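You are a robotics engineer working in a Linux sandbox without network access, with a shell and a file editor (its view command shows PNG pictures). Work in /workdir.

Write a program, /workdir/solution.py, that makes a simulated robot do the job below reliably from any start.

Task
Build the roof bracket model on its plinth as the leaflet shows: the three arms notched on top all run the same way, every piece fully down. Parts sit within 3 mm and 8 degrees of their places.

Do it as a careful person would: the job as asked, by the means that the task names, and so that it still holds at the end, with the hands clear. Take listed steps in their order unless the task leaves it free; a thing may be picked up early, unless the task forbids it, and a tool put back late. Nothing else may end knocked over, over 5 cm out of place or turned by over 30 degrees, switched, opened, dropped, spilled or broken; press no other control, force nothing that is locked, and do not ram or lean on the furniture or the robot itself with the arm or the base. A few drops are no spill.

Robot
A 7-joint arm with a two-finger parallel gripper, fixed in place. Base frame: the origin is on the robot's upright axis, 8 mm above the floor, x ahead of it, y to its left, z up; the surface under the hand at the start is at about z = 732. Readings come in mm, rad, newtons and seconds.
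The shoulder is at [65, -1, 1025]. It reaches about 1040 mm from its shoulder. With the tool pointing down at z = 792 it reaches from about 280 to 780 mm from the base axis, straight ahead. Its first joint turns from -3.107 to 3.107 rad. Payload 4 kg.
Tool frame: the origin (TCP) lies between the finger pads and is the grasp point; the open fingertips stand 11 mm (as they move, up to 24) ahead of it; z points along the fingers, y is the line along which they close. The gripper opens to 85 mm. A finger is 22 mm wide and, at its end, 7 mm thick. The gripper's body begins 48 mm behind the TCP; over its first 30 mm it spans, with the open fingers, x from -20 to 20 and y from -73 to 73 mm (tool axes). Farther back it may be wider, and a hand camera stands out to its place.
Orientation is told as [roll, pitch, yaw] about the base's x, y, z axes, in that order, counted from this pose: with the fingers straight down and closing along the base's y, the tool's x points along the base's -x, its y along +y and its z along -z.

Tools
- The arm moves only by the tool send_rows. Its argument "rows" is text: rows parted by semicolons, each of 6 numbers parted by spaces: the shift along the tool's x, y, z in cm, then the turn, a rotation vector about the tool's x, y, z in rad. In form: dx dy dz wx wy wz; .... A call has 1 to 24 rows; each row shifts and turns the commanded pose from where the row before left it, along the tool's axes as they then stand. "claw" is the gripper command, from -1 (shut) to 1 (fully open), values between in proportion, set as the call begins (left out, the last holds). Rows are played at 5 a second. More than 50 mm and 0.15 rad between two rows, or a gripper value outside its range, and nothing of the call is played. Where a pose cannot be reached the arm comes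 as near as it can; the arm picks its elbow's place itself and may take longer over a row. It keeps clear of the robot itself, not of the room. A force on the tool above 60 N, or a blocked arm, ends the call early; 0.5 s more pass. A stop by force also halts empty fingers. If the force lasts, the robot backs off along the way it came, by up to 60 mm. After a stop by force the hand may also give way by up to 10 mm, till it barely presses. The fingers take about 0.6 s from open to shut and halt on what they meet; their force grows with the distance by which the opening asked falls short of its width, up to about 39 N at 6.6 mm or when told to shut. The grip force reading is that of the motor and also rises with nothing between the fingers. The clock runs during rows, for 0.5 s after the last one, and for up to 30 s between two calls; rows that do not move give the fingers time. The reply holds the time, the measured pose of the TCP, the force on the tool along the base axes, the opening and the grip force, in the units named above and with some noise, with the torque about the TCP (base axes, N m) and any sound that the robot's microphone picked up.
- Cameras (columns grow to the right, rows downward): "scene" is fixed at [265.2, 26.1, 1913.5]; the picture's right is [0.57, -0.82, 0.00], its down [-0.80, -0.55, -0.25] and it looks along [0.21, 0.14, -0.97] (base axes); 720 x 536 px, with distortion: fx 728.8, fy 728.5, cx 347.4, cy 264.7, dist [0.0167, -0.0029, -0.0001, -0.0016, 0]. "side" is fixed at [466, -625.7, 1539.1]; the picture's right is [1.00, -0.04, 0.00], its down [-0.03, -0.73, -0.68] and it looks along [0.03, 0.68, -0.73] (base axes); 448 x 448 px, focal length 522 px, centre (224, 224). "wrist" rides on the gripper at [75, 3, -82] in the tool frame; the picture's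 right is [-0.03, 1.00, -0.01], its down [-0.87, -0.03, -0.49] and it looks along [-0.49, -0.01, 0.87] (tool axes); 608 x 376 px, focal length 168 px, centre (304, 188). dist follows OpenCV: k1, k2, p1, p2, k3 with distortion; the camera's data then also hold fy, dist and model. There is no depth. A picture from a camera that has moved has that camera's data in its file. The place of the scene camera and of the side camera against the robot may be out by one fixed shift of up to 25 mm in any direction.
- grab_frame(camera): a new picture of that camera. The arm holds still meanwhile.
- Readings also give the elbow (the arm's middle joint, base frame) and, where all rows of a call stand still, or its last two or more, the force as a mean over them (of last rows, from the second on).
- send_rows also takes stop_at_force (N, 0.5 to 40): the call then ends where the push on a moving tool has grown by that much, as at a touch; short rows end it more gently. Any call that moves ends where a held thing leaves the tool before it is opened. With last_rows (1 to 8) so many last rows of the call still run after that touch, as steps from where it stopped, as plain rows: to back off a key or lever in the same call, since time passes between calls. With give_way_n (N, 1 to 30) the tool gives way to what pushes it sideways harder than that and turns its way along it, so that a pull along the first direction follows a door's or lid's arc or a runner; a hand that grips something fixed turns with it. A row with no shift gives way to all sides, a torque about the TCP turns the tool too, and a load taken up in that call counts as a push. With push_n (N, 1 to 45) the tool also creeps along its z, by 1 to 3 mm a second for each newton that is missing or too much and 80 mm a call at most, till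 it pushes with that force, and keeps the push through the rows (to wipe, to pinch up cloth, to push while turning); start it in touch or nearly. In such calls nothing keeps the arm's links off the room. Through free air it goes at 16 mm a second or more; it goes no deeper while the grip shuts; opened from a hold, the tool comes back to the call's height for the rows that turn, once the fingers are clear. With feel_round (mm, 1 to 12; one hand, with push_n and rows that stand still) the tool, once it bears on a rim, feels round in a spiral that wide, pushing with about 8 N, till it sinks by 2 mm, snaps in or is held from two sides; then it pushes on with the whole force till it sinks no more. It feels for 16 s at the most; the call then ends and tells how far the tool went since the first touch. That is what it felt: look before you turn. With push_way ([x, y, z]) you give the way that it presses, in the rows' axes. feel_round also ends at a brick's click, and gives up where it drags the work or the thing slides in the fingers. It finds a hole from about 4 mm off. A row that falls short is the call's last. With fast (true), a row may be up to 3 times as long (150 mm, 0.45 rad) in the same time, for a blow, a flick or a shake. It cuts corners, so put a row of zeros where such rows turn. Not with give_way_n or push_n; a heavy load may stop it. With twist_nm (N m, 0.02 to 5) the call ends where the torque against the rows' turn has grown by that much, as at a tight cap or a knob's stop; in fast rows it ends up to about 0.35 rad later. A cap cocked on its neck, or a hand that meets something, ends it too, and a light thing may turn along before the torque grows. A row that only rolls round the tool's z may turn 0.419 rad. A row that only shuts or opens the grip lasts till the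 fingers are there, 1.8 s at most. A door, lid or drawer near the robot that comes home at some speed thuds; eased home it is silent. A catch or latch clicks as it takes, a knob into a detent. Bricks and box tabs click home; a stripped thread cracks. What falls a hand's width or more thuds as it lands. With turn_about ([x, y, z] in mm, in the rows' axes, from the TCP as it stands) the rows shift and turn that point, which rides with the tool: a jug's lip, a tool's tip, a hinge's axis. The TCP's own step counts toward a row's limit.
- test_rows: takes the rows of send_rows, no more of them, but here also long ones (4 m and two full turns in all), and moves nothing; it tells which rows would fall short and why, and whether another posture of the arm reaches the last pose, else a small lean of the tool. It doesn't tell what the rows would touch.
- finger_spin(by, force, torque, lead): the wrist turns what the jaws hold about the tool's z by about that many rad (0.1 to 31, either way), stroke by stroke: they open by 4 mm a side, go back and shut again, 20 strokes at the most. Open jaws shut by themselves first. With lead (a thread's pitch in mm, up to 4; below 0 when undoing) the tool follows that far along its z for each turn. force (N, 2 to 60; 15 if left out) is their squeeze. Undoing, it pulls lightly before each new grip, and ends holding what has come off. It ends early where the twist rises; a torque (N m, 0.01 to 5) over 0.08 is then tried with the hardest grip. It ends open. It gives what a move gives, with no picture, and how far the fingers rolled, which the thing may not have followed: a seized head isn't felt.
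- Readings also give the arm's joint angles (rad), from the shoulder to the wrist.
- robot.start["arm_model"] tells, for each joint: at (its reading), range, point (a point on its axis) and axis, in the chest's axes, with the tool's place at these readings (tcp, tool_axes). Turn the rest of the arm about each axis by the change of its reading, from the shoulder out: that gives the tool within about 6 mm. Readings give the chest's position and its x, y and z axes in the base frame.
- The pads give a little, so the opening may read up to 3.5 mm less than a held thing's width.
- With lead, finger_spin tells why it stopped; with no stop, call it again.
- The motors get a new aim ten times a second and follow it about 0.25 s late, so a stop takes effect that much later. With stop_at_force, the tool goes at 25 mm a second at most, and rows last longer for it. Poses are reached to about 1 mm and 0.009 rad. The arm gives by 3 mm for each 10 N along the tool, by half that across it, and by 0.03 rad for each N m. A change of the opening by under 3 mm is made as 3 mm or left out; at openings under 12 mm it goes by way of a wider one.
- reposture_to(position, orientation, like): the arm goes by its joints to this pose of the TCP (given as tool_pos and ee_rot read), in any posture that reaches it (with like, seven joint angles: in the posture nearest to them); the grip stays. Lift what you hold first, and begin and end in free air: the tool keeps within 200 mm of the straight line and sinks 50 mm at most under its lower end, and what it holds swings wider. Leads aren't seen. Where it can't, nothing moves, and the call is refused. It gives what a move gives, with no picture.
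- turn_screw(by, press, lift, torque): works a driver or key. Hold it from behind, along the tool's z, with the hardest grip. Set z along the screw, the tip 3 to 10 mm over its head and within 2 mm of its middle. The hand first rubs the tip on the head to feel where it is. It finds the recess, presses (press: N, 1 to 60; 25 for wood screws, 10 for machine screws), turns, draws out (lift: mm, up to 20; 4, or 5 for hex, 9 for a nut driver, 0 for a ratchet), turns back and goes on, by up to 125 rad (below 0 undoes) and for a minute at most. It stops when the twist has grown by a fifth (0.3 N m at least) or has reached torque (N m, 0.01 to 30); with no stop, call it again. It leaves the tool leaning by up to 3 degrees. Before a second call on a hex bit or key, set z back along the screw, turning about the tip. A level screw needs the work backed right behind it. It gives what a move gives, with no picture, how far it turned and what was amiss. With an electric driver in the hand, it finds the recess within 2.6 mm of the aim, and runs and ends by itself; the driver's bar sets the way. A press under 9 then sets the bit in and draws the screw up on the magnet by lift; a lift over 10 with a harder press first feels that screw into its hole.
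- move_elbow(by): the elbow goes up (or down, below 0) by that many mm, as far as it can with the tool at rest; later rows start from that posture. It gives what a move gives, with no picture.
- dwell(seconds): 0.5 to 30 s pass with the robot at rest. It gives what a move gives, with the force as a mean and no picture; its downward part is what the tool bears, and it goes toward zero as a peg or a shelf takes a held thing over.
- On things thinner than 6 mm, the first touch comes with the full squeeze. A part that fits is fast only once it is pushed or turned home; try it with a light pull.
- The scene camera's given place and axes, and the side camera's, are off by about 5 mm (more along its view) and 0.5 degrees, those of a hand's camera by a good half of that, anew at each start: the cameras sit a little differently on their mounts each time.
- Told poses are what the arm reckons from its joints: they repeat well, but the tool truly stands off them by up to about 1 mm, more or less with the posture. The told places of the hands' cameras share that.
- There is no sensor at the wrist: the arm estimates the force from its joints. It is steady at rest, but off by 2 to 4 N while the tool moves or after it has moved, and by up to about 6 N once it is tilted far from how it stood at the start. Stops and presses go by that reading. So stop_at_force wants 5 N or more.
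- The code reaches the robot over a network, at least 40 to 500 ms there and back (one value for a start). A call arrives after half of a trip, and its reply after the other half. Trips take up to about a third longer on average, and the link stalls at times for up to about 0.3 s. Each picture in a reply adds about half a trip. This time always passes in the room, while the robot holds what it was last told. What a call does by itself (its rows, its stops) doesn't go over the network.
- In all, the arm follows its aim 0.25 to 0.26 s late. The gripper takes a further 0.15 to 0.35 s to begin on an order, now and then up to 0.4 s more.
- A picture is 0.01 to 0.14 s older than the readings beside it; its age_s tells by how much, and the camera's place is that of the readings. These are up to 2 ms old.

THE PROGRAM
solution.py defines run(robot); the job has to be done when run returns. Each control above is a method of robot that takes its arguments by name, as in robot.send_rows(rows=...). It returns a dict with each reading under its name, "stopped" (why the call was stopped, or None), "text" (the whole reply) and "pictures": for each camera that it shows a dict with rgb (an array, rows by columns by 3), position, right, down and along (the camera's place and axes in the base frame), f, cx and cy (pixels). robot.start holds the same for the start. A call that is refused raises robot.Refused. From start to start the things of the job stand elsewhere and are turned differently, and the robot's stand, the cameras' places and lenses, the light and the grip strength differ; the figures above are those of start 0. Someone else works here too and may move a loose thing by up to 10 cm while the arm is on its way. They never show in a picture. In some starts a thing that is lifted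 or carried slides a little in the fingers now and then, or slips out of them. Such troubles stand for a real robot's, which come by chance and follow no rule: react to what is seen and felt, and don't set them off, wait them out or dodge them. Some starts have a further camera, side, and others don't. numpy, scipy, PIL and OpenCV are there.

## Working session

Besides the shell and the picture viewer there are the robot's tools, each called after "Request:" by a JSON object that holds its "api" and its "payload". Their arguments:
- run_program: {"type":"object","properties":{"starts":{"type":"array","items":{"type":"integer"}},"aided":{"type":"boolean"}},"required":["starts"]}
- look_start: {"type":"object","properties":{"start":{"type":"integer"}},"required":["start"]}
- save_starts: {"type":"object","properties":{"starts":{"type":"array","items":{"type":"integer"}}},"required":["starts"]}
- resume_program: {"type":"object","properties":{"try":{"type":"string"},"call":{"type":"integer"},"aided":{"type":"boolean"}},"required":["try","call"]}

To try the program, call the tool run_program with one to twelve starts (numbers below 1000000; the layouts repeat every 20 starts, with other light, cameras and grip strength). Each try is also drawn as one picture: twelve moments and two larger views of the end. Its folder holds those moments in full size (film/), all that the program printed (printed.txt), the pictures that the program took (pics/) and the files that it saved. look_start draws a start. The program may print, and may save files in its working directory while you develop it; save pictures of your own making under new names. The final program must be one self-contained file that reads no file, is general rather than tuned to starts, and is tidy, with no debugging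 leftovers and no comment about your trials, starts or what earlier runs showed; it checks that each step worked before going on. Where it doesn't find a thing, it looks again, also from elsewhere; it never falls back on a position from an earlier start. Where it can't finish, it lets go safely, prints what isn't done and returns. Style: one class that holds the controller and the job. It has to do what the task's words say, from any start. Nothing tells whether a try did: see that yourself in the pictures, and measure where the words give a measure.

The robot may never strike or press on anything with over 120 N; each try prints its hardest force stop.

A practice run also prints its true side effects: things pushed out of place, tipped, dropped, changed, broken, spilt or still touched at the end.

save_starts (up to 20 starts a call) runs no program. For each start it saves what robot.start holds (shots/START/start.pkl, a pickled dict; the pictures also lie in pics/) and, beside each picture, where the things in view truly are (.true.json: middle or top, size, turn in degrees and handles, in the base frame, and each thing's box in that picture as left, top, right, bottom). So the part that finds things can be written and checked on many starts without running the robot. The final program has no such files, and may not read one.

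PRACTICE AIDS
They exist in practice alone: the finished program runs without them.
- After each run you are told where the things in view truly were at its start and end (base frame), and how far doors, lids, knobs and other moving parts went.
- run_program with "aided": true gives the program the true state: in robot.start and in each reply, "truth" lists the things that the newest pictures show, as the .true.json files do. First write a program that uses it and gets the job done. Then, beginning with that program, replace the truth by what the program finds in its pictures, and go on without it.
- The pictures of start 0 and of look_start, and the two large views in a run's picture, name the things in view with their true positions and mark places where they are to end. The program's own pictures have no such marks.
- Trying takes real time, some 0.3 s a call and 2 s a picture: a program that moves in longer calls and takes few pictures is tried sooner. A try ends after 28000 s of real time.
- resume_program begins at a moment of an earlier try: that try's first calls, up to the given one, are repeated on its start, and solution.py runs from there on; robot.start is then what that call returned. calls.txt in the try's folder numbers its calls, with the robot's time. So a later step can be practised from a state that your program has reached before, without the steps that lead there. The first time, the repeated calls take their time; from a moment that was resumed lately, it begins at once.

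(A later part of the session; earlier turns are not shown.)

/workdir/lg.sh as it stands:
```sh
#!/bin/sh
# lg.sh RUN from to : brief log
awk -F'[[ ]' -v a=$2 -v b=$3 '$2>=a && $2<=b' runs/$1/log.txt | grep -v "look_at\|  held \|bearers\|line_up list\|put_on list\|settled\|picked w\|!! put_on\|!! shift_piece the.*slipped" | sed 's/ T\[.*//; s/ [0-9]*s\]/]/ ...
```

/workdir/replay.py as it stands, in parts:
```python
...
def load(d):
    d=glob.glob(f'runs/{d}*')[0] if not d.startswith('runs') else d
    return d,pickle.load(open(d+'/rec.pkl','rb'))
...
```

Request:
{"api": "run_program", "payload": {"starts": [12,13,14,15,16,17,18,19], "aided": true}}

```text
start 12: the program ran to its end; ended at 1163 s after 638 calls; force stops 0; side effects: none; picture: runs/023_start12/film.png
truly, at the start (base frame, mm): stone plinth middle [545.0, 251.0, 769.0], turned 149.0 degrees; model column middle [348.0, 265.0, 782.0], turned 88.0 degrees; large cap block middle [457.0, -260.0, 764.0], turned -83.0 degrees; lower short arm middle [263.0, 639.0, 766.0], turned -143.0 degrees; upper short arm middle [554.0, 74.0, 766.0], turned 42.0 degrees; small bearing block middle [214.0, 524.0, 759.0], turned -153.0 degrees; small bearing block middle [380.0, 699.0, 759.0], turned -22.0 degrees; small bearing block middle [393.0, 560.0, 759.0], turned 93.0 degrees; small bearing block middle [608.0, 403.0, 759.0], turned -46.0 degrees; lower long arm middle [707.0, -282.0, 766.0], turned -110.0 degrees; upper long arm middle [375.0, 72.0, 766.0], turned -44.0 degrees; small bearing block middle [630.0, -84.0, 759.0], turned -180.0 degrees; small bearing block middle [352.0, -54.0, 759.0], turned 37.0 degrees; small bearing block middle [282.0, -54.0, 759.0], turned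 -76.0 degrees; small bearing block middle [351.0, -352.0, 759.0], turned 163.0 degrees; lower roof beam middle [323.0, 372.0, 762.0], turned 177.0 degrees
truly, at the end (base frame, mm): stone plinth middle [545.0, 251.0, 769.0], turned 149.0 degrees; model column middle [545.0, 251.0, 816.0], turned 59.0 degrees; large cap block middle [545.0, 251.0, 858.0], turned -31.0 degrees; lower short arm middle [545.0, 252.0, 881.0], turned -121.0 degrees; upper short arm middle [545.0, 252.0, 881.0], turned -31.0 degrees; small bearing block middle [589.0, 325.0, 948.0], turned -121.0 degrees; small bearing block middle [619.0, 207.0, 948.0], turned -31.0 degrees; small bearing block middle [588.0, 225.0, 904.0], turned -31.0 degrees; small bearing block middle [571.0, 295.0, 904.0], turned 59.0 degrees; lower long arm middle [545.0, 251.0, 925.0], turned 59.0 degrees; upper long arm middle [545.0, 251.0, 925.0], turned -31.0 degrees; small bearing block middle [518.0, 207.0, 904.0], turned -121.0 degrees; small bearing block middle [500.0, 278.0, 904.0], turned -31.0 degrees; small bearing block middle [501.0, 178.0, 948.0], turned 59.0 degrees; small bearing block middle [471.0, 296.0, 948.0], turned 149.0 degrees; lower roof beam middle [545.0, 251.0, 965.0], turned -121.0 degrees
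Setback: the block slipped out of the fingers.
Setback: the block slipped out of the fingers.
Setback: the block slipped out of the fingers.
Setback: the upper beam slipped out of the fingers.
The model is built.

start 13: the program ran to its end; ended at 897 s after 538 calls; force stops 0; side effects: none; picture: runs/023_start13/film.png
truly, at the start (base frame, mm): stone plinth middle [593.0, 23.0, 766.0], turned 173.0 degrees; model column middle [679.0, 224.0, 778.0], turned 170.0 degrees; large cap block middle [593.0, 400.0, 761.0], turned 146.0 degrees; lower short arm middle [564.0, -277.0, 763.0], turned 81.0 degrees; upper short arm middle [409.0, 105.0, 763.0], turned 89.0 degrees; small bearing block middle [582.0, 310.0, 756.0], turned 98.0 degrees; small bearing block middle [746.0, 265.0, 756.0], turned -120.0 degrees; small bearing block middle [699.0, 434.0, 756.0], turned -174.0 degrees; small bearing block middle [433.0, -64.0, 756.0], turned -24.0 degrees; lower long arm middle [591.0, -109.0, 763.0], turned 174.0 degrees; upper long arm middle [519.0, 184.0, 763.0], turned -6.0 degrees; small bearing block middle [615.0, -380.0, 756.0], turned 61.0 degrees; small bearing block middle [655.0, -247.0, 756.0], turned 76.0 degrees; small bearing block middle [715.0, -403.0, 756.0], turned -53.0 degrees; small bearing block middle [758.0, -158.0, 756.0], turned 25.0 degrees; lower roof beam middle [388.0, 498.0, 759.0], turned 73.0 degrees
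truly, at the end (base frame, mm): stone plinth middle [593.0, 26.0, 766.0], turned 175.0 degrees; model column middle [593.0, 26.0, 811.0], turned 175.0 degrees; large cap block middle [593.0, 26.0, 850.0], turned 84.0 degrees; lower short arm middle [594.0, 25.0, 872.0], turned -96.0 degrees; upper short arm middle [594.0, 25.0, 872.0], turned -6.0 degrees; small bearing block middle [582.0, 310.0, 756.0], turned 98.0 degrees; small bearing block middle [589.0, -23.0, 894.0], turned -96.0 degrees; small bearing block middle [699.0, 434.0, 756.0], turned -174.0 degrees; small bearing block middle [642.0, 21.0, 894.0], turned -6.0 degrees; lower long arm middle [608.0, -65.0, 755.0], turned 175.0 degrees; upper long arm middle [519.0, 184.0, 763.0], turned -6.0 degrees; small bearing block middle [615.0, -380.0, 756.0], turned 61.0 degrees; small bearing block middle [598.0, 74.0, 894.0], turned -96.0 degrees; small bearing block middle [715.0, -403.0, 756.0], turned -53.0 degrees; small bearing block middle [545.0, 30.0, 894.0], turned -5.0 degrees; lower roof beam middle [388.0, 498.0, 759.0], turned 73.0 degrees
Setback: the lower long slipped out of the fingers.
Not built: lower long, upper long, block, block, block, block, lower beam, upper beam.

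start 14: the program ran to its end; ended at 769 s after 509 calls; force stops 0; side effects: none; picture: runs/023_start14/film.png
truly, at the start (base frame, mm): stone plinth middle [548.0, 208.0, 765.0], turned 129.0 degrees; model column middle [272.0, 297.0, 776.0], turned 157.0 degrees; large cap block middle [869.0, 95.0, 760.0], turned -25.0 degrees; lower short arm middle [188.0, 461.0, 761.0], turned 110.0 degrees; upper short arm middle [352.0, 342.0, 761.0], turned 97.0 degrees; small bearing block middle [506.0, 657.0, 755.0], turned -114.0 degrees; small bearing block middle [340.0, 484.0, 755.0], turned -156.0 degrees; small bearing block middle [157.0, 640.0, 755.0], turned 44.0 degrees; small bearing block middle [365.0, 536.0, 755.0], turned 152.0 degrees; lower long arm middle [286.0, 668.0, 761.0], turned 156.0 degrees; upper long arm middle [498.0, 465.0, 761.0], turned 106.0 degrees; small bearing block middle [395.0, 19.0, 755.0], turned -19.0 degrees; small bearing block middle [799.0, -56.0, 755.0], turned 74.0 degrees; small bearing block middle [371.0, 95.0, 755.0], turned -71.0 degrees; small bearing block middle [629.0, -111.0, 755.0], turned -137.0 degrees; lower roof beam middle [547.0, 74.0, 758.0], turned 20.0 degrees
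truly, at the end (base frame, mm): stone plinth middle [548.0, 208.0, 765.0], turned 129.0 degrees; model column middle [547.0, 208.0, 808.0], turned 129.0 degrees; large cap block middle [548.0, 208.0, 846.0], turned 39.0 degrees; lower short arm middle [548.0, 208.0, 868.0], turned 39.0 degrees; upper short arm middle [548.0, 208.0, 868.0], turned -51.0 degrees; small bearing block middle [598.0, 147.0, 930.0], turned 129.0 degrees; small bearing block middle [518.0, 245.0, 889.0], turned 129.0 degrees; small bearing block middle [498.0, 271.0, 930.0], turned -51.0 degrees; small bearing block middle [486.0, 159.0, 930.0], turned -141.0 degrees; lower long arm middle [548.0, 209.0, 908.0], turned 39.0 degrees; upper long arm middle [548.0, 209.0, 908.0], turned -51.0 degrees; small bearing block middle [511.0, 179.0, 889.0], turned 39.0 degrees; small bearing block middle [610.0, 259.0, 930.0], turned 39.0 degrees; small bearing block middle [585.0, 239.0, 889.0], turned 39.0 degrees; small bearing block middle [579.0, 171.0, 889.0], turned 129.0 degrees; lower roof beam middle [548.0, 209.0, 946.0], turned 39.0 degrees
The model is built.

start 15: the program ran to its end; ended at 755 s after 532 calls; force stops 0; side effects: none; picture: runs/023_start15/film.png
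truly, at the start (base frame, mm): stone plinth middle [493.0, 431.0, 764.0], turned 54.0 degrees; model column middle [494.0, 566.0, 775.0], turned 122.0 degrees; large cap block middle [593.0, 47.0, 759.0], turned -140.0 degrees; lower short arm middle [181.0, 473.0, 760.0], turned -33.0 degrees; upper short arm middle [629.0, 270.0, 760.0], turned 43.0 degrees; small bearing block middle [407.0, 352.0, 753.0], turned 134.0 degrees; small bearing block middle [284.0, 482.0, 753.0], turned -98.0 degrees; small bearing block middle [200.0, 550.0, 753.0], turned 111.0 degrees; small bearing block middle [419.0, 514.0, 753.0], turned -9.0 degrees; lower long arm middle [237.0, 670.0, 760.0], turned 45.0 degrees; upper long arm middle [858.0, 118.0, 760.0], turned 171.0 degrees; small bearing block middle [560.0, 162.0, 753.0], turned 71.0 degrees; small bearing block middle [669.0, 397.0, 753.0], turned -55.0 degrees; small bearing block middle [521.0, 229.0, 753.0], turned 166.0 degrees; small bearing block middle [792.0, 294.0, 753.0], turned -179.0 degrees; lower roof beam middle [792.0, -6.0, 757.0], turned 135.0 degrees
truly, at the end (base frame, mm): stone plinth middle [493.0, 431.0, 764.0], turned 54.0 degrees; model column middle [493.0, 431.0, 808.0], turned 144.0 degrees; large cap block middle [493.0, 432.0, 847.0], turned -126.0 degrees; lower short arm middle [493.0, 431.0, 869.0], turned -126.0 degrees; upper short arm middle [492.0, 432.0, 869.0], turned -36.0 degrees; small bearing block middle [453.0, 460.0, 891.0], turned -36.0 degrees; small bearing block middle [532.0, 403.0, 891.0], turned 144.0 degrees; small bearing block middle [426.0, 479.0, 932.0], turned -36.0 degrees; small bearing block middle [464.0, 392.0, 891.0], turned -127.0 degrees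; lower long arm middle [493.0, 431.0, 911.0], turned 54.0 degrees; upper long arm middle [493.0, 431.0, 911.0], turned 144.0 degrees; small bearing block middle [444.0, 366.0, 932.0], turned 54.0 degrees; small bearing block middle [558.0, 383.0, 932.0], turned -36.0 degrees; small bearing block middle [521.0, 470.0, 891.0], turned -126.0 degrees; small bearing block middle [540.0, 497.0, 932.0], turned -126.0 degrees; lower roof beam middle [492.0, 431.0, 949.0], turned 54.0 degrees
The model is built.

start 16: the program ran to its end; ended at 1392 s after 777 calls; force stops 0; side effects: none; picture: runs/023_start16/film.png
truly, at the start (base frame, mm): stone plinth middle [504.0, 264.0, 753.0], turned -145.0 degrees; model column middle [339.0, 474.0, 765.0], turned -133.0 degrees; large cap block middle [682.0, 263.0, 748.0], turned -49.0 degrees; lower short arm middle [151.0, 727.0, 749.0], turned -143.0 degrees; upper short arm middle [595.0, -129.0, 749.0], turned 136.0 degrees; small bearing block middle [545.0, 603.0, 742.0], turned 105.0 degrees; small bearing block middle [216.0, 399.0, 742.0], turned 11.0 degrees; small bearing block middle [202.0, 489.0, 742.0], turned 101.0 degrees; small bearing block middle [427.0, 636.0, 742.0], turned 59.0 degrees; lower long arm middle [765.0, 51.0, 749.0], turned -107.0 degrees; upper long arm middle [470.0, 470.0, 749.0], turned 59.0 degrees; small bearing block middle [371.0, 312.0, 742.0], turned 131.0 degrees; small bearing block middle [472.0, 120.0, 742.0], turned -88.0 degrees; small bearing block middle [755.0, 209.0, 742.0], turned -16.0 degrees; small bearing block middle [554.0, 23.0, 742.0], turned 14.0 degrees; lower roof beam middle [819.0, 269.0, 745.0], turned 137.0 degrees
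truly, at the end (base frame, mm): stone plinth middle [504.0, 264.0, 753.0], turned -145.0 degrees; model column middle [504.0, 264.0, 800.0], turned -145.0 degrees; large cap block middle [505.0, 264.0, 841.0], turned -55.0 degrees; lower short arm middle [505.0, 264.0, 864.0], turned -145.0 degrees; upper short arm middle [505.0, 264.0, 864.0], turned 125.0 degrees; small bearing block middle [434.0, 214.0, 931.0], turned 35.0 degrees; small bearing block middle [475.0, 306.0, 887.0], turned 125.0 degrees; small bearing block middle [553.0, 194.0, 931.0], turned -55.0 degrees; small bearing block middle [454.0, 334.0, 931.0], turned 125.0 degrees; lower long arm middle [504.0, 264.0, 908.0], turned -145.0 degrees; upper long arm middle [504.0, 264.0, 908.0], turned 125.0 degrees; small bearing block middle [547.0, 293.0, 887.0], turned 35.0 degrees; small bearing block middle [463.0, 235.0, 887.0], turned 35.0 degrees; small bearing block middle [534.0, 222.0, 887.0], turned -55.0 degrees; small bearing block middle [574.0, 313.0, 931.0], turned 35.0 degrees; lower roof beam middle [504.0, 263.0, 949.0], turned 35.0 degrees
Setback: the upper long does not go down.
Setback: the lower beam slipped out of the fingers.
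Setback: the lower beam slipped out of the fingers.
Setback: the lower beam slipped out of the fingers.
Setback: the upper beam does not go down.
The model is built.

start 17: the program ran to its end; ended at 1010 s after 587 calls; force stops 0; side effects: none; picture: runs/023_start17/film.png
truly, at the start (base frame, mm): stone plinth middle [452.0, 415.0, 759.0], turned 151.0 degrees; model column middle [430.0, 595.0, 770.0], turned 70.0 degrees; large cap block middle [219.0, 400.0, 755.0], turned 160.0 degrees; lower short arm middle [328.0, 514.0, 756.0], turned -104.0 degrees; upper short arm middle [615.0, 320.0, 756.0], turned -134.0 degrees; small bearing block middle [74.0, 694.0, 750.0], turned 42.0 degrees; small bearing block middle [142.0, 687.0, 750.0], turned 39.0 degrees; small bearing block middle [149.0, 493.0, 750.0], turned 117.0 degrees; small bearing block middle [145.0, 593.0, 750.0], turned -34.0 degrees; lower long arm middle [277.0, 562.0, 756.0], turned 43.0 degrees; upper long arm middle [656.0, 424.0, 756.0], turned 164.0 degrees; small bearing block middle [530.0, 161.0, 750.0], turned 175.0 degrees; small bearing block middle [583.0, 218.0, 750.0], turned 35.0 degrees; small bearing block middle [851.0, 225.0, 750.0], turned -9.0 degrees; small bearing block middle [764.0, 127.0, 750.0], turned -81.0 degrees; lower roof beam middle [719.0, 227.0, 753.0], turned 41.0 degrees
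truly, at the end (base frame, mm): stone plinth middle [452.0, 415.0, 759.0], turned 151.0 degrees; model column middle [453.0, 415.0, 800.0], turned 61.0 degrees; large cap block middle [453.0, 415.0, 835.0], turned 151.0 degrees; lower short arm middle [453.0, 415.0, 855.0], turned -119.0 degrees; upper short arm middle [453.0, 415.0, 855.0], turned 151.0 degrees; small bearing block middle [388.0, 450.0, 913.0], turned -29.0 degrees; small bearing block middle [488.0, 480.0, 913.0], turned 61.0 degrees; small bearing block middle [493.0, 393.0, 875.0], turned -29.0 degrees; small bearing block middle [415.0, 436.0, 875.0], turned 151.0 degrees; lower long arm middle [453.0, 415.0, 893.0], turned 61.0 degrees; upper long arm middle [453.0, 415.0, 893.0], turned -29.0 degrees; small bearing block middle [431.0, 376.0, 875.0], turned -119.0 degrees; small bearing block middle [475.0, 455.0, 875.0], turned 61.0 degrees; small bearing block middle [518.0, 378.0, 913.0], turned -29.0 degrees; small bearing block middle [417.0, 350.0, 913.0], turned -119.0 degrees; lower roof beam middle [452.0, 415.0, 928.0], turned 61.0 degrees
Setback: the upper long does not go down.
The model is built.

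start 18: the program ran to its end; ended at 756 s after 551 calls; force stops 0; side effects: none; picture: runs/023_start18/film.png
truly, at the start (base frame, mm): stone plinth middle [487.0, 320.0, 768.0], turned 137.0 degrees; model column middle [268.0, 480.0, 779.0], turned 12.0 degrees; large cap block middle [441.0, 208.0, 763.0], turned -130.0 degrees; lower short arm middle [751.0, 303.0, 764.0], turned -131.0 degrees; upper short arm middle [774.0, 193.0, 764.0], turned 49.0 degrees; small bearing block middle [353.0, 663.0, 758.0], turned -24.0 degrees; small bearing block middle [369.0, 273.0, 758.0], turned 35.0 degrees; small bearing block middle [153.0, 513.0, 758.0], turned 59.0 degrees; small bearing block middle [526.0, 494.0, 758.0], turned 85.0 degrees; lower long arm middle [726.0, 89.0, 764.0], turned 20.0 degrees; upper long arm middle [333.0, 388.0, 764.0], turned -173.0 degrees; small bearing block middle [591.0, 60.0, 758.0], turned 55.0 degrees; small bearing block middle [591.0, 270.0, 758.0], turned 28.0 degrees; small bearing block middle [796.0, 44.0, 758.0], turned -7.0 degrees; small bearing block middle [899.0, 126.0, 758.0], turned 95.0 degrees; lower roof beam middle [210.0, 675.0, 761.0], turned 107.0 degrees
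truly, at the end (base frame, mm): stone plinth middle [487.0, 320.0, 768.0], turned 137.0 degrees; model column middle [488.0, 320.0, 809.0], turned -43.0 degrees; large cap block middle [488.0, 320.0, 846.0], turned -43.0 degrees; lower short arm middle [487.0, 320.0, 867.0], turned -133.0 degrees; upper short arm middle [487.0, 320.0, 867.0], turned -43.0 degrees; small bearing block middle [540.0, 376.0, 927.0], turned 48.0 degrees; small bearing block middle [521.0, 289.0, 888.0], turned -42.0 degrees; small bearing block middle [436.0, 264.0, 927.0], turned 47.0 degrees; small bearing block middle [457.0, 286.0, 888.0], turned 48.0 degrees; lower long arm middle [488.0, 320.0, 906.0], turned 47.0 degrees; upper long arm middle [487.0, 320.0, 906.0], turned 138.0 degrees; small bearing block middle [453.0, 351.0, 887.0], turned -42.0 degrees; small bearing block middle [519.0, 354.0, 888.0], turned 47.0 degrees; small bearing block middle [544.0, 267.0, 927.0], turned -42.0 degrees; small bearing block middle [430.0, 371.0, 927.0], turned -42.0 degrees; lower roof beam middle [487.0, 319.0, 942.0], turned 47.0 degrees
The model is built.

start 19: the program ran to its end; ended at 766 s after 546 calls; force stops 0; side effects: none; picture: runs/023_start19/film.png
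truly, at the start (base frame, mm): stone plinth middle [466.0, 287.0, 762.0], turned 21.0 degrees; model column middle [128.0, 431.0, 774.0], turned 29.0 degrees; large cap block middle [660.0, 161.0, 756.0], turned 69.0 degrees; lower short arm middle [502.0, 489.0, 758.0], turned -28.0 degrees; upper short arm middle [508.0, 80.0, 758.0], turned 119.0 degrees; small bearing block middle [318.0, 680.0, 751.0], turned -24.0 degrees; small bearing block middle [78.0, 569.0, 751.0], turned -166.0 degrees; small bearing block middle [171.0, 347.0, 751.0], turned 171.0 degrees; small bearing block middle [448.0, 713.0, 751.0], turned 3.0 degrees; lower long arm middle [385.0, 583.0, 758.0], turned -145.0 degrees; upper long arm middle [152.0, 698.0, 758.0], turned -161.0 degrees; small bearing block middle [502.0, -26.0, 751.0], turned -114.0 degrees; small bearing block middle [332.0, 115.0, 751.0], turned 8.0 degrees; small bearing block middle [432.0, -11.0, 751.0], turned -105.0 degrees; small bearing block middle [613.0, 243.0, 751.0], turned -158.0 degrees; lower roof beam middle [246.0, 501.0, 754.0], turned -28.0 degrees
truly, at the end (base frame, mm): stone plinth middle [466.0, 287.0, 762.0], turned 21.0 degrees; model column middle [466.0, 288.0, 807.0], turned -69.0 degrees; large cap block middle [466.0, 288.0, 847.0], turned 111.0 degrees; lower short arm middle [466.0, 287.0, 869.0], turned 21.0 degrees; upper short arm middle [466.0, 287.0, 869.0], turned -70.0 degrees; small bearing block middle [388.0, 258.0, 934.0], turned -159.0 degrees; small bearing block middle [495.0, 210.0, 934.0], turned -70.0 degrees; small bearing block middle [484.0, 241.0, 892.0], turned -69.0 degrees; small bearing block middle [436.0, 365.0, 934.0], turned 111.0 degrees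; lower long arm middle [466.0, 287.0, 912.0], turned -159.0 degrees; upper long arm middle [466.0, 288.0, 912.0], turned 111.0 degrees; small bearing block middle [544.0, 317.0, 934.0], turned -159.0 degrees; small bearing block middle [420.0, 270.0, 892.0], turned 21.0 degrees; small bearing block middle [449.0, 334.0, 892.0], turned -69.0 degrees; small bearing block middle [513.0, 305.0, 892.0], turned -159.0 degrees; lower roof beam middle [466.0, 287.0, 951.0], turned -159.0 degrees
The model is built.
```

```bash
cd /workdir && python3 score.py 023
```

```text
023_start12 t1162 c638 n16 OK  xy 1.6(block) z 2.5 yaw 0.1(cap) tilt 0 top 1.8/0.3 | SLID2 shift_piece 2 search1 slips4 
023_start13 t897 c538 n8 BAD | not picked21 shift_piece 21 search4 fallen4 slips1 
023_start14 t768 c509 n16 OK  xy 1.8(block) z 1.3 yaw 0.1(upper short) tilt 0 top 0.7/0.1 | SLID2 shift_piece 1  
023_start15 t755 c532 n16 OK  xy 1.1(block) z -0.7 yaw 1.0(block) tilt 0 top 0.5/0.2 | not picked2 shift_piece 2  
023_start16 t1391 c777 n16 OK  xy 1.6(block) z 1.1 yaw 0.1(upper short) tilt 0 top 1.2/0.1 | SLID1 CATCH3 EARS1 not picked3 shift_piece 9 search2 slips3 ['upper long does not go down', 'upper beam does not go down']
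023_start17 t1010 c587 n16 OK  xy 2.3(block) z 1.3 yaw 0.0(upper short) tilt 0 top 0.2/0.1 | SLID2 square_block2  ['upper long does not go down']
023_start18 t756 c551 n16 OK  xy 1.5(block) z 2.6 yaw 0.7(block) tilt 0 top 0.5/0.2 | shift_piece 3  
023_start19 t766 c546 n16 OK  xy 1.1(block) z 1.2 yaw 0.8(upper short) tilt 0 top 0.2/0.0 | not picked1 shift_piece 3  
```

```bash
cd /workdir; grep -n "slipped" runs/023_start13/log.txt | head -1 | cut -c1-60; ./lg.sh 023_start13 280 400 150 22; for r in 16 17; do grep -h "CATCH\|EARS\|home False\|settled False" -B1 runs/023_start$r/log.txt | grep -v "^--" | sed 's/stopped in row/row/; s/: the force on the tool changed by as much as was ask[a-z]*//' | cut -c1-150; echo; done
```

```text
137:[287 421s]   !! line_up the lower long slipped out of th
[287]   STOP stopped in row 5: the held thing left the tool; the commanded pose is  [634.2, -105.0, 885.6] [2.8, 0.1, -0.6]
[287]   !! line_up the lower long slipped out of the fingers
[287] check_model
[296] shift_piece lower long(602.9,-72.4,745.1 y0.1 t0.0)
[296]  pick lower long(602.9,-72.4,745.1 y0.1 t0.0) lower long(540.2,-74.7,788.4 y0.1 t159.9)
[299]  not picked
[299] shift_piece lower long(605.5,-56.5,755.4 y-0.3 t90.0)
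[299]  pick lower long(605.5,-56.5,755.4 y-0.3 t90.0) lower long(542.0,-75.0,786.8 y179.7 t157.7)
[311]  not picked
[311] search
[320]  fallen lower long [604.95, -74.46, 765.14] ('lower long(607.6,-52.9,758.0 y177.9 t105.7)', np.float64(0.65), 'T[lower long  [0.8, 3.1, -1.9] y0
[320]  fallen upper long [604.95, -74.46, 765.14] ('upper long(607.1,-52.2,757.9 y178.3 t103.7)', np.float64(0.6), 'T[lower long  [0.5, 3.5, -1.3] y1.
[320] shift_piece lower long(607.6,-52.9,758.0 y177.9 t105.7)
[320]  pick lower long(607.6,-52.9,758.0 y177.9 t105.7) lower long(633.0,-82.7,782.0 y-2.6 t147.1)
[323]  not picked
[323] search
[331]  fallen lower long [606.85, -69.94, 765.14] None
[331]  fallen upper long [606.85, -69.94, 765.14] ('upper long(606.4,-53.8,756.2 y177.7 t94.7)', np.float64(0.62), 'T[lower long  [-0.3, 1.6, -0.2] y0
[331] shift_piece upper long(606.4,-53.8,756.2 y177.7 t94.7)
[331]  pick upper long(606.4,-53.8,756.2 y177.7 t94.7) upper long(663.7,-80.0,787.2 y-1.7 t157.2)
[343]  not picked
[343] shift_piece lower long(608.0,-55.0,755.2 y-1.7 t90.0)
[210 349s]  STOP row 4 [462.7, 234.4, 911.2] [1.6, -0.3, 0.3]
[210 349s]  CATCH  block
[210 349s]  home False block push 0.3
[346 564s]  STOP row 5 [520.9, 240.6, 936.5] [1.4, 0.8, 0.0]
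[346 564s]  CATCH  upper long
[346 564s]  home False upper long push 0.0
[361 586s]  STOP row 7 [521.0, 240.4, 942.8] [0.9, 0.6, 0.2]
[361 586s]  EARS upper long push 0.2 [0.73 -0.12 -7.05 | 0.12 -0.40 0.10]
[361 586s]  CATCH  upper long
[361 586s]  home False upper long push 0.2
[712 1288s]  entered upper beam push 2.4 [-0.20 0.15 -0.74 | -0.11 -0.05 0.13]
[713 1289s]  home False upper beam push 5.2
[728 1311s]  entered upper beam push -1.0 [0.25 -0.33 0.07 | -0.23 0.00 -0.15]
[729 1313s]  home False upper beam push 3.0

[320 544s]  entered upper long push 2.3 [0.46 -0.77 -1.48 | -0.12 0.12 0.09]
[321 546s]  home False upper long push 5.4
[338 572s]  entered upper long push 1.8 [0.08 -0.40 -1.32 | -0.00 0.36 -0.24]
[339 573s]  home False upper long push 5.1
```

```bash
cd /workdir && cat > cl.py <<'EOF'
# cl.py RUN a b [name]: calls with the truth of things near the tool
from ov import *
d,rec=load(sys.argv[1]);last={}
for c in range(int(sys.argv[2]),int(sys.argv[3])+1):
    n,k,r=rec['calls'][c-1]
    if n!='send_rows':print(c,n);continue
    now={(t['name'][:9],*map(int,t['centre']),round(t['yaw']),t['tilt']) for t in r.get('truth',[])}
    print(c,len(k['rows'].split(';')),*[f"{a[0]}{b:.1f}" for a,b in k.items() if a!='rows'],*r['tool_pos'],'w',r['grip_width'],'F',*r['wrist_force'],'STOP' if r['stopped'] else '',*[' '.join(map(str,x))+';' for x in sorted(now-last) if last and (len(sys.argv)<5 or sys.argv[4] in x[0])][:4]);last=now
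EOF
sed -i 's/last={}/last=set()/' cl.py; python3 cl.py 023_start16 342 347; python3 cl.py 023_start16 358 361;python3 cl.py 023_start16 710 714; python3 cl.py 023_start17 318 322; python3 ov.py 023_start13 3 1 crop=100,0,500,376 294 298 303 322 335 345
```

```text
342 3 s7.0 520.4 241.6 949.6 w 21.6 F -0.6 2.0 4.7 
343 6 s7.0 520.5 241.6 942.7 w 21.6 F 0.7 2.7 3.4  lower lon 502 268 909 -145 6; lower sho 504 265 865 -145 2; small bea 461 237 888 35 6; small bea 476 307 887 125 1;
344 1 s7.0 520.4 241.6 942.7 w 21.6 F 0.8 2.7 3.2  lower lon 502 268 909 -145 7; lower sho 504 265 864 -145 1; small bea 476 307 887 125 0; small bea 534 222 888 -55 0;
345 7 s6.0 520.5 241.3 938.1 w 21.6 F 1.2 1.7 5.1  lower lon 501 269 909 -145 9; lower sho 504 265 864 -145 2; small bea 461 237 889 35 9; small bea 476 306 890 125 2;
346 5 s5.0 520.9 240.6 936.5 w 21.6 F 1.4 0.8 0.0 STOP lower lon 503 268 909 -145 6; lower sho 505 264 864 -145 0; small bea 462 236 888 35 6; small bea 478 304 894 125 5;
347 4 520.2 240.9 951.5 w 21.6 F 2.2 0.5 -1.8  lower lon 505 264 908 -145 0; small bea 462 235 887 35 0; small bea 476 306 887 125 0; small bea 534 221 887 -55 0;
358 2 s7.0 519.9 240.9 946.4 w 21.6 F 1.2 1.5 -1.0 
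359 6 s7.0 520.6 240.8 943.0 w 21.6 F 0.5 0.5 3.1  lower lon 505 264 908 -145 1; small bea 463 235 887 35 0; upper lon 505 264 926 -56 12;
360 1 s7.0 520.6 240.8 943.0 w 21.6 F 0.7 0.6 2.9 
361 7 s6.0 521.0 240.4 942.8 w 21.6 F 0.9 0.6 0.2 STOP lower lon 505 264 908 -145 0; small bea 476 307 887 125 0; small bea 547 294 887 35 0; upper lon 505 264 926 -55 12;
710 6 s7.0 523.9 234.2 984.4 w 21.6 F -0.6 1.0 0.6 
711 1 s7.0 524.0 234.1 984.4 w 21.6 F -0.6 1.0 0.3  lower lon 504 264 908 -146 0; lower roo 504 263 949 34 0; lower sho 505 264 864 -145 0; small bea 455 335 930 124 1;
712 6 s6.0 523.9 233.9 979.3 w 21.6 F -0.2 0.3 2.4  large cap 505 264 841 -55 1; lower roo 503 264 949 34 0; lower sho 505 265 864 -145 1; small bea 433 216 932 34 0;
713 5 s5.0 525.4 233.4 977.5 w 21.6 F 0.4 -0.4 5.2  large cap 504 265 841 -55 1; lower lon 504 264 908 -145 0; lower roo 504 263 949 35 0; lower sho 505 265 864 -145 0;
714 4 524.3 234.1 988.8 w 21.6 F 0.5 0.2 -1.7  large cap 505 264 841 -55 0; lower sho 505 264 864 -145 0; small bea 434 215 931 35 0; small bea 454 334 931 125 0;
318 6 s7.0 431.4 426.9 924.1 w 18.4 F 1.3 -1.8 0.3 
319 1 s7.0 431.5 427.0 924.3 w 18.4 F 1.2 -1.8 0.3  upper lon 453 415 900 151 4;
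320 6 s6.0 432.0 427.1 919.9 w 18.4 F 0.4 -2.0 2.3  large cap 453 415 836 151 1; lower lon 453 415 894 61 0; lower sho 454 415 856 -119 0; small bea 416 436 880 151 3;
321 4 s5.0 431.7 426.8 919.3 w 18.4 F 1.2 -2.0 5.4  large cap 453 415 836 151 2; small bea 416 435 879 151 3; small bea 432 376 876 -119 0; small bea 494 392 874 -28 3;
322 4 431.4 426.9 931.4 w 18.4 F -1.0 -2.2 -1.9  large cap 453 415 836 151 0; lower lon 452 415 894 61 0; lower sho 453 415 856 -119 0; small bea 414 437 876 148 0;
```

View /workdir/v/a.png

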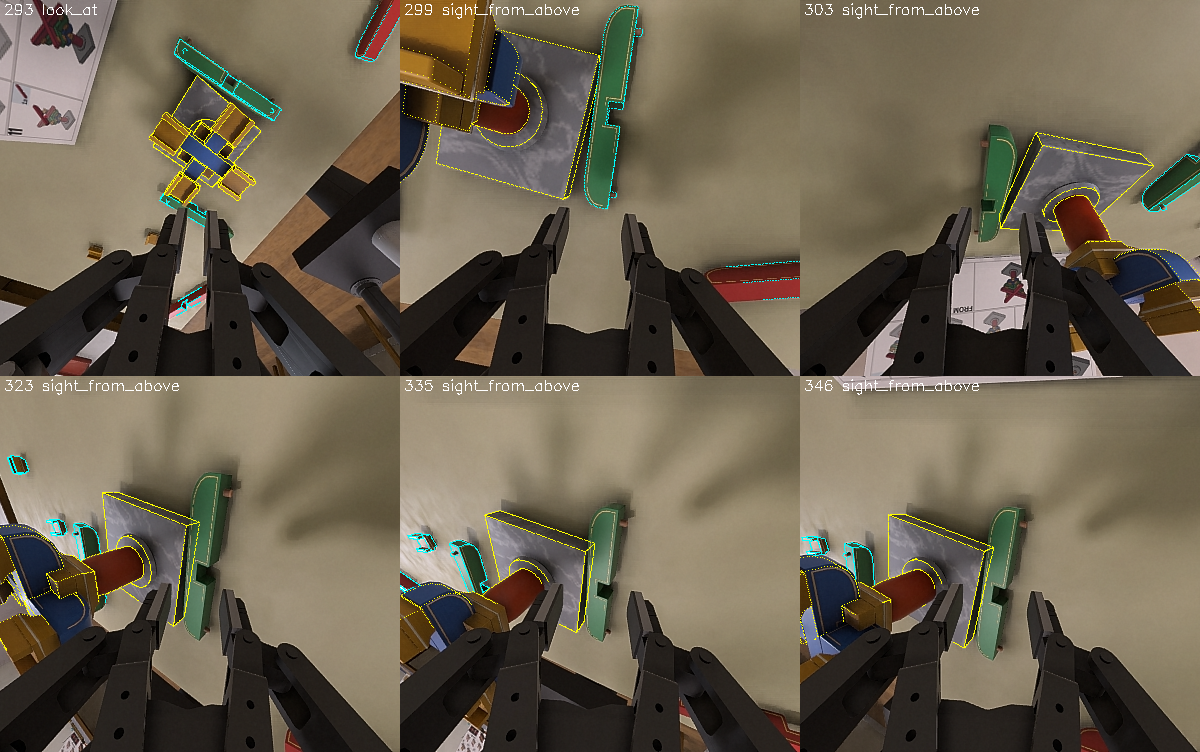

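```bash
cd /workdir && python3 cl.py 023_start13 304 310;python3 cl.py 023_start13 338 341; python3 t9.py 023 022 | grep -v "small\|STOP" | cut -c5-100 | head -24; grep -h "  held \|SLID" runs/023_start16/log.txt | awk -F'[[ ]' '($2>325&&$2<360)||($2>690&&$2<730)' | cut -c1-120; python3 ov.py 023_start16 7 2.2 crop=245,0,365,376 332 334 340 356 697 700 706
```

```text
304 6 s12.0 531.6 -81.4 816.6 w 35.6 F 0.2 0.5 -1.2 
305 6 s9.0 539.3 -76.6 792.6 w 35.6 F 1.9 0.1 -1.2 
306 grab_frame
307 6 s9.0 541.3 -75.5 787.0 w 35.6 F 1.6 -0.4 -0.7 
308 1 c-0.5 541.6 -75.4 787.9 w 21.6 F 2.4 -0.5 0.3  lower lon 606 -73 755 177 90;
309 1 c-0.2 541.5 -75.1 787.3 w 35.6 F 2.0 -0.2 -1.4 
310 2 532.2 -87.7 851.2 w 35.6 F 1.6 0.8 0.1 
338 grab_frame
339 6 s9.0 664.9 -80.6 787.4 w 46.8 F 1.2 -1.1 -0.7 
340 1 c-0.5 664.8 -82.9 787.6 w 22.0 F 3.1 -2.7 -1.4  large cap 593 23 850 83 0; lower lon 606 -73 755 178 89; model col 593 23 811 174 0;
341 1 c0.1 664.6 -81.1 787.4 w 47.2 F 1.1 0.1 -1.0  lower lon 606 -73 755 178 90;
start13 143 upper short  p [25.  0. 23.] d [ 1.7  0.2 -0.1] tilt 0 hand 0.1  20.4 22.5 3
start16 337 upper long a p [-28.  -0.  24.] d [0.4 0.5 3.4] tilt 4 hand 0.1  21.6 19.4 6
start16 342 upper long a p [-28.  -0.  24.] d [-0.1 -0.6  3.2] tilt 2 hand 0.4  21.6 19.3 3
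start16 343 upper long a p [-28.  -0.  24.] d [-0.2 -0.5 -2.7] tilt 5 hand 0.4  21.6 19.5 6
start16 345 upper long a p [-28.  -0.  24.] d [-0.5 -0.6 -5.4] tilt 11 hand 0.3  21.6 19.8 7
start16 347 upper long a p [-28.  -0.  24.] d [-0.5  0.2 -7.1] tilt 12 hand 0.2  21.6 19.3 4
start16 371 upper long a p [-28.  -0.  24.] d [-0.6  0.2 -6.6] tilt 10 hand 0.3  21.6 19.8 8
start17 312 upper long a p [25. -0. 22.] d [-0.1  0.2  2.9] tilt 4 hand 0.2  18.4 31.9 3
start17 321 upper long a p [25. -0. 22.] d [-0.9  0.5  2.6] tilt 3 hand 0.8  18.4 32.4 4
start17 322 upper long a p [25. -0. 22.] d [-0.3  0.3  3.5] tilt 4 hand 0.2  18.4 31.5 4
start17 332 upper long a p [25. -0. 22.] d [-0.6  0.4  2.6] tilt 3 hand 0.6  18.4 31.7 4
start17 342 upper long a p [25. -0. 22.] d [-0.6  0.8  3. ] tilt 4 hand 0.1  18.4 31.6 7
start17 349 upper long a p [25. -0. 22.] d [-0.1  0.6  2.8] tilt 3 hand 0.6  18.4 31.5 8
[332 537s]  held [-0.28 -0.05 -0.05 | 0.00 0.13 -0.11] T[upper long  [-0.3, -0.4, -0.6] y-0.2 t0]
[334 543s]   held [0.03 0.01 -0.00 | 0.00 -0.05 0.01] T[upper long  [0.0, -0.1, -1.4] y0.4 t0]
[336 546s]   held [-0.03 -0.01 0.00 | 0.00 0.05 -0.01] T[upper long  [-0.2, -0.7, -1.4] y0.4 t0]
[340 552s]   held [-0.08 -0.00 0.00 | 0.00 -0.05 0.01] T[upper long  [-0.8, 0.0, 2.4] y-0.6 t4]
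[350 569s]   held [0.08 0.00 -0.00 | -0.00 0.01 0.01] T[upper long  [-0.3, -0.4, -7.1] y-0.1 t12]
[352 572s]   held [0.02 0.00 -0.00 | -0.00 0.02 0.02] T[upper long  [-0.0, -0.1, -7.1] y-0.1 t12]
[356 578s]   held [0.01 -0.00 -0.00 | 0.00 0.02 0.02] T[upper long  [-0.6, -0.4, -6.9] y0.4 t12]
[699 1264s]  held [-0.01 -0.03 -0.01 | 0.00 0.09 -0.01] T?
[701 1270s]   held [0.02 0.03 -0.11 | -0.00 -0.05 -0.02] T?
[703 1272s]   held [-0.02 -0.00 0.11 | -0.00 -0.05 -0.02] T?
[707 1278s]   held [0.03 -0.02 0.06 | 0.00 -0.13 -0.00] T[lower roof  [0.2, -0.8, 20.3] y-0.5 t0]
[717 1294s]   held [-0.03 0.02 -0.06 | -0.00 0.13 -0.00] T?
[719 1296s]   held [-0.01 0.02 -0.11 | -0.00 -0.06 0.00] T?
[723 1303s]   held [-0.01 0.02 -0.11 | -0.00 -0.01 0.00] T[lower roof  [0.7, -0.9, 18.0] y0.2 t0]
```

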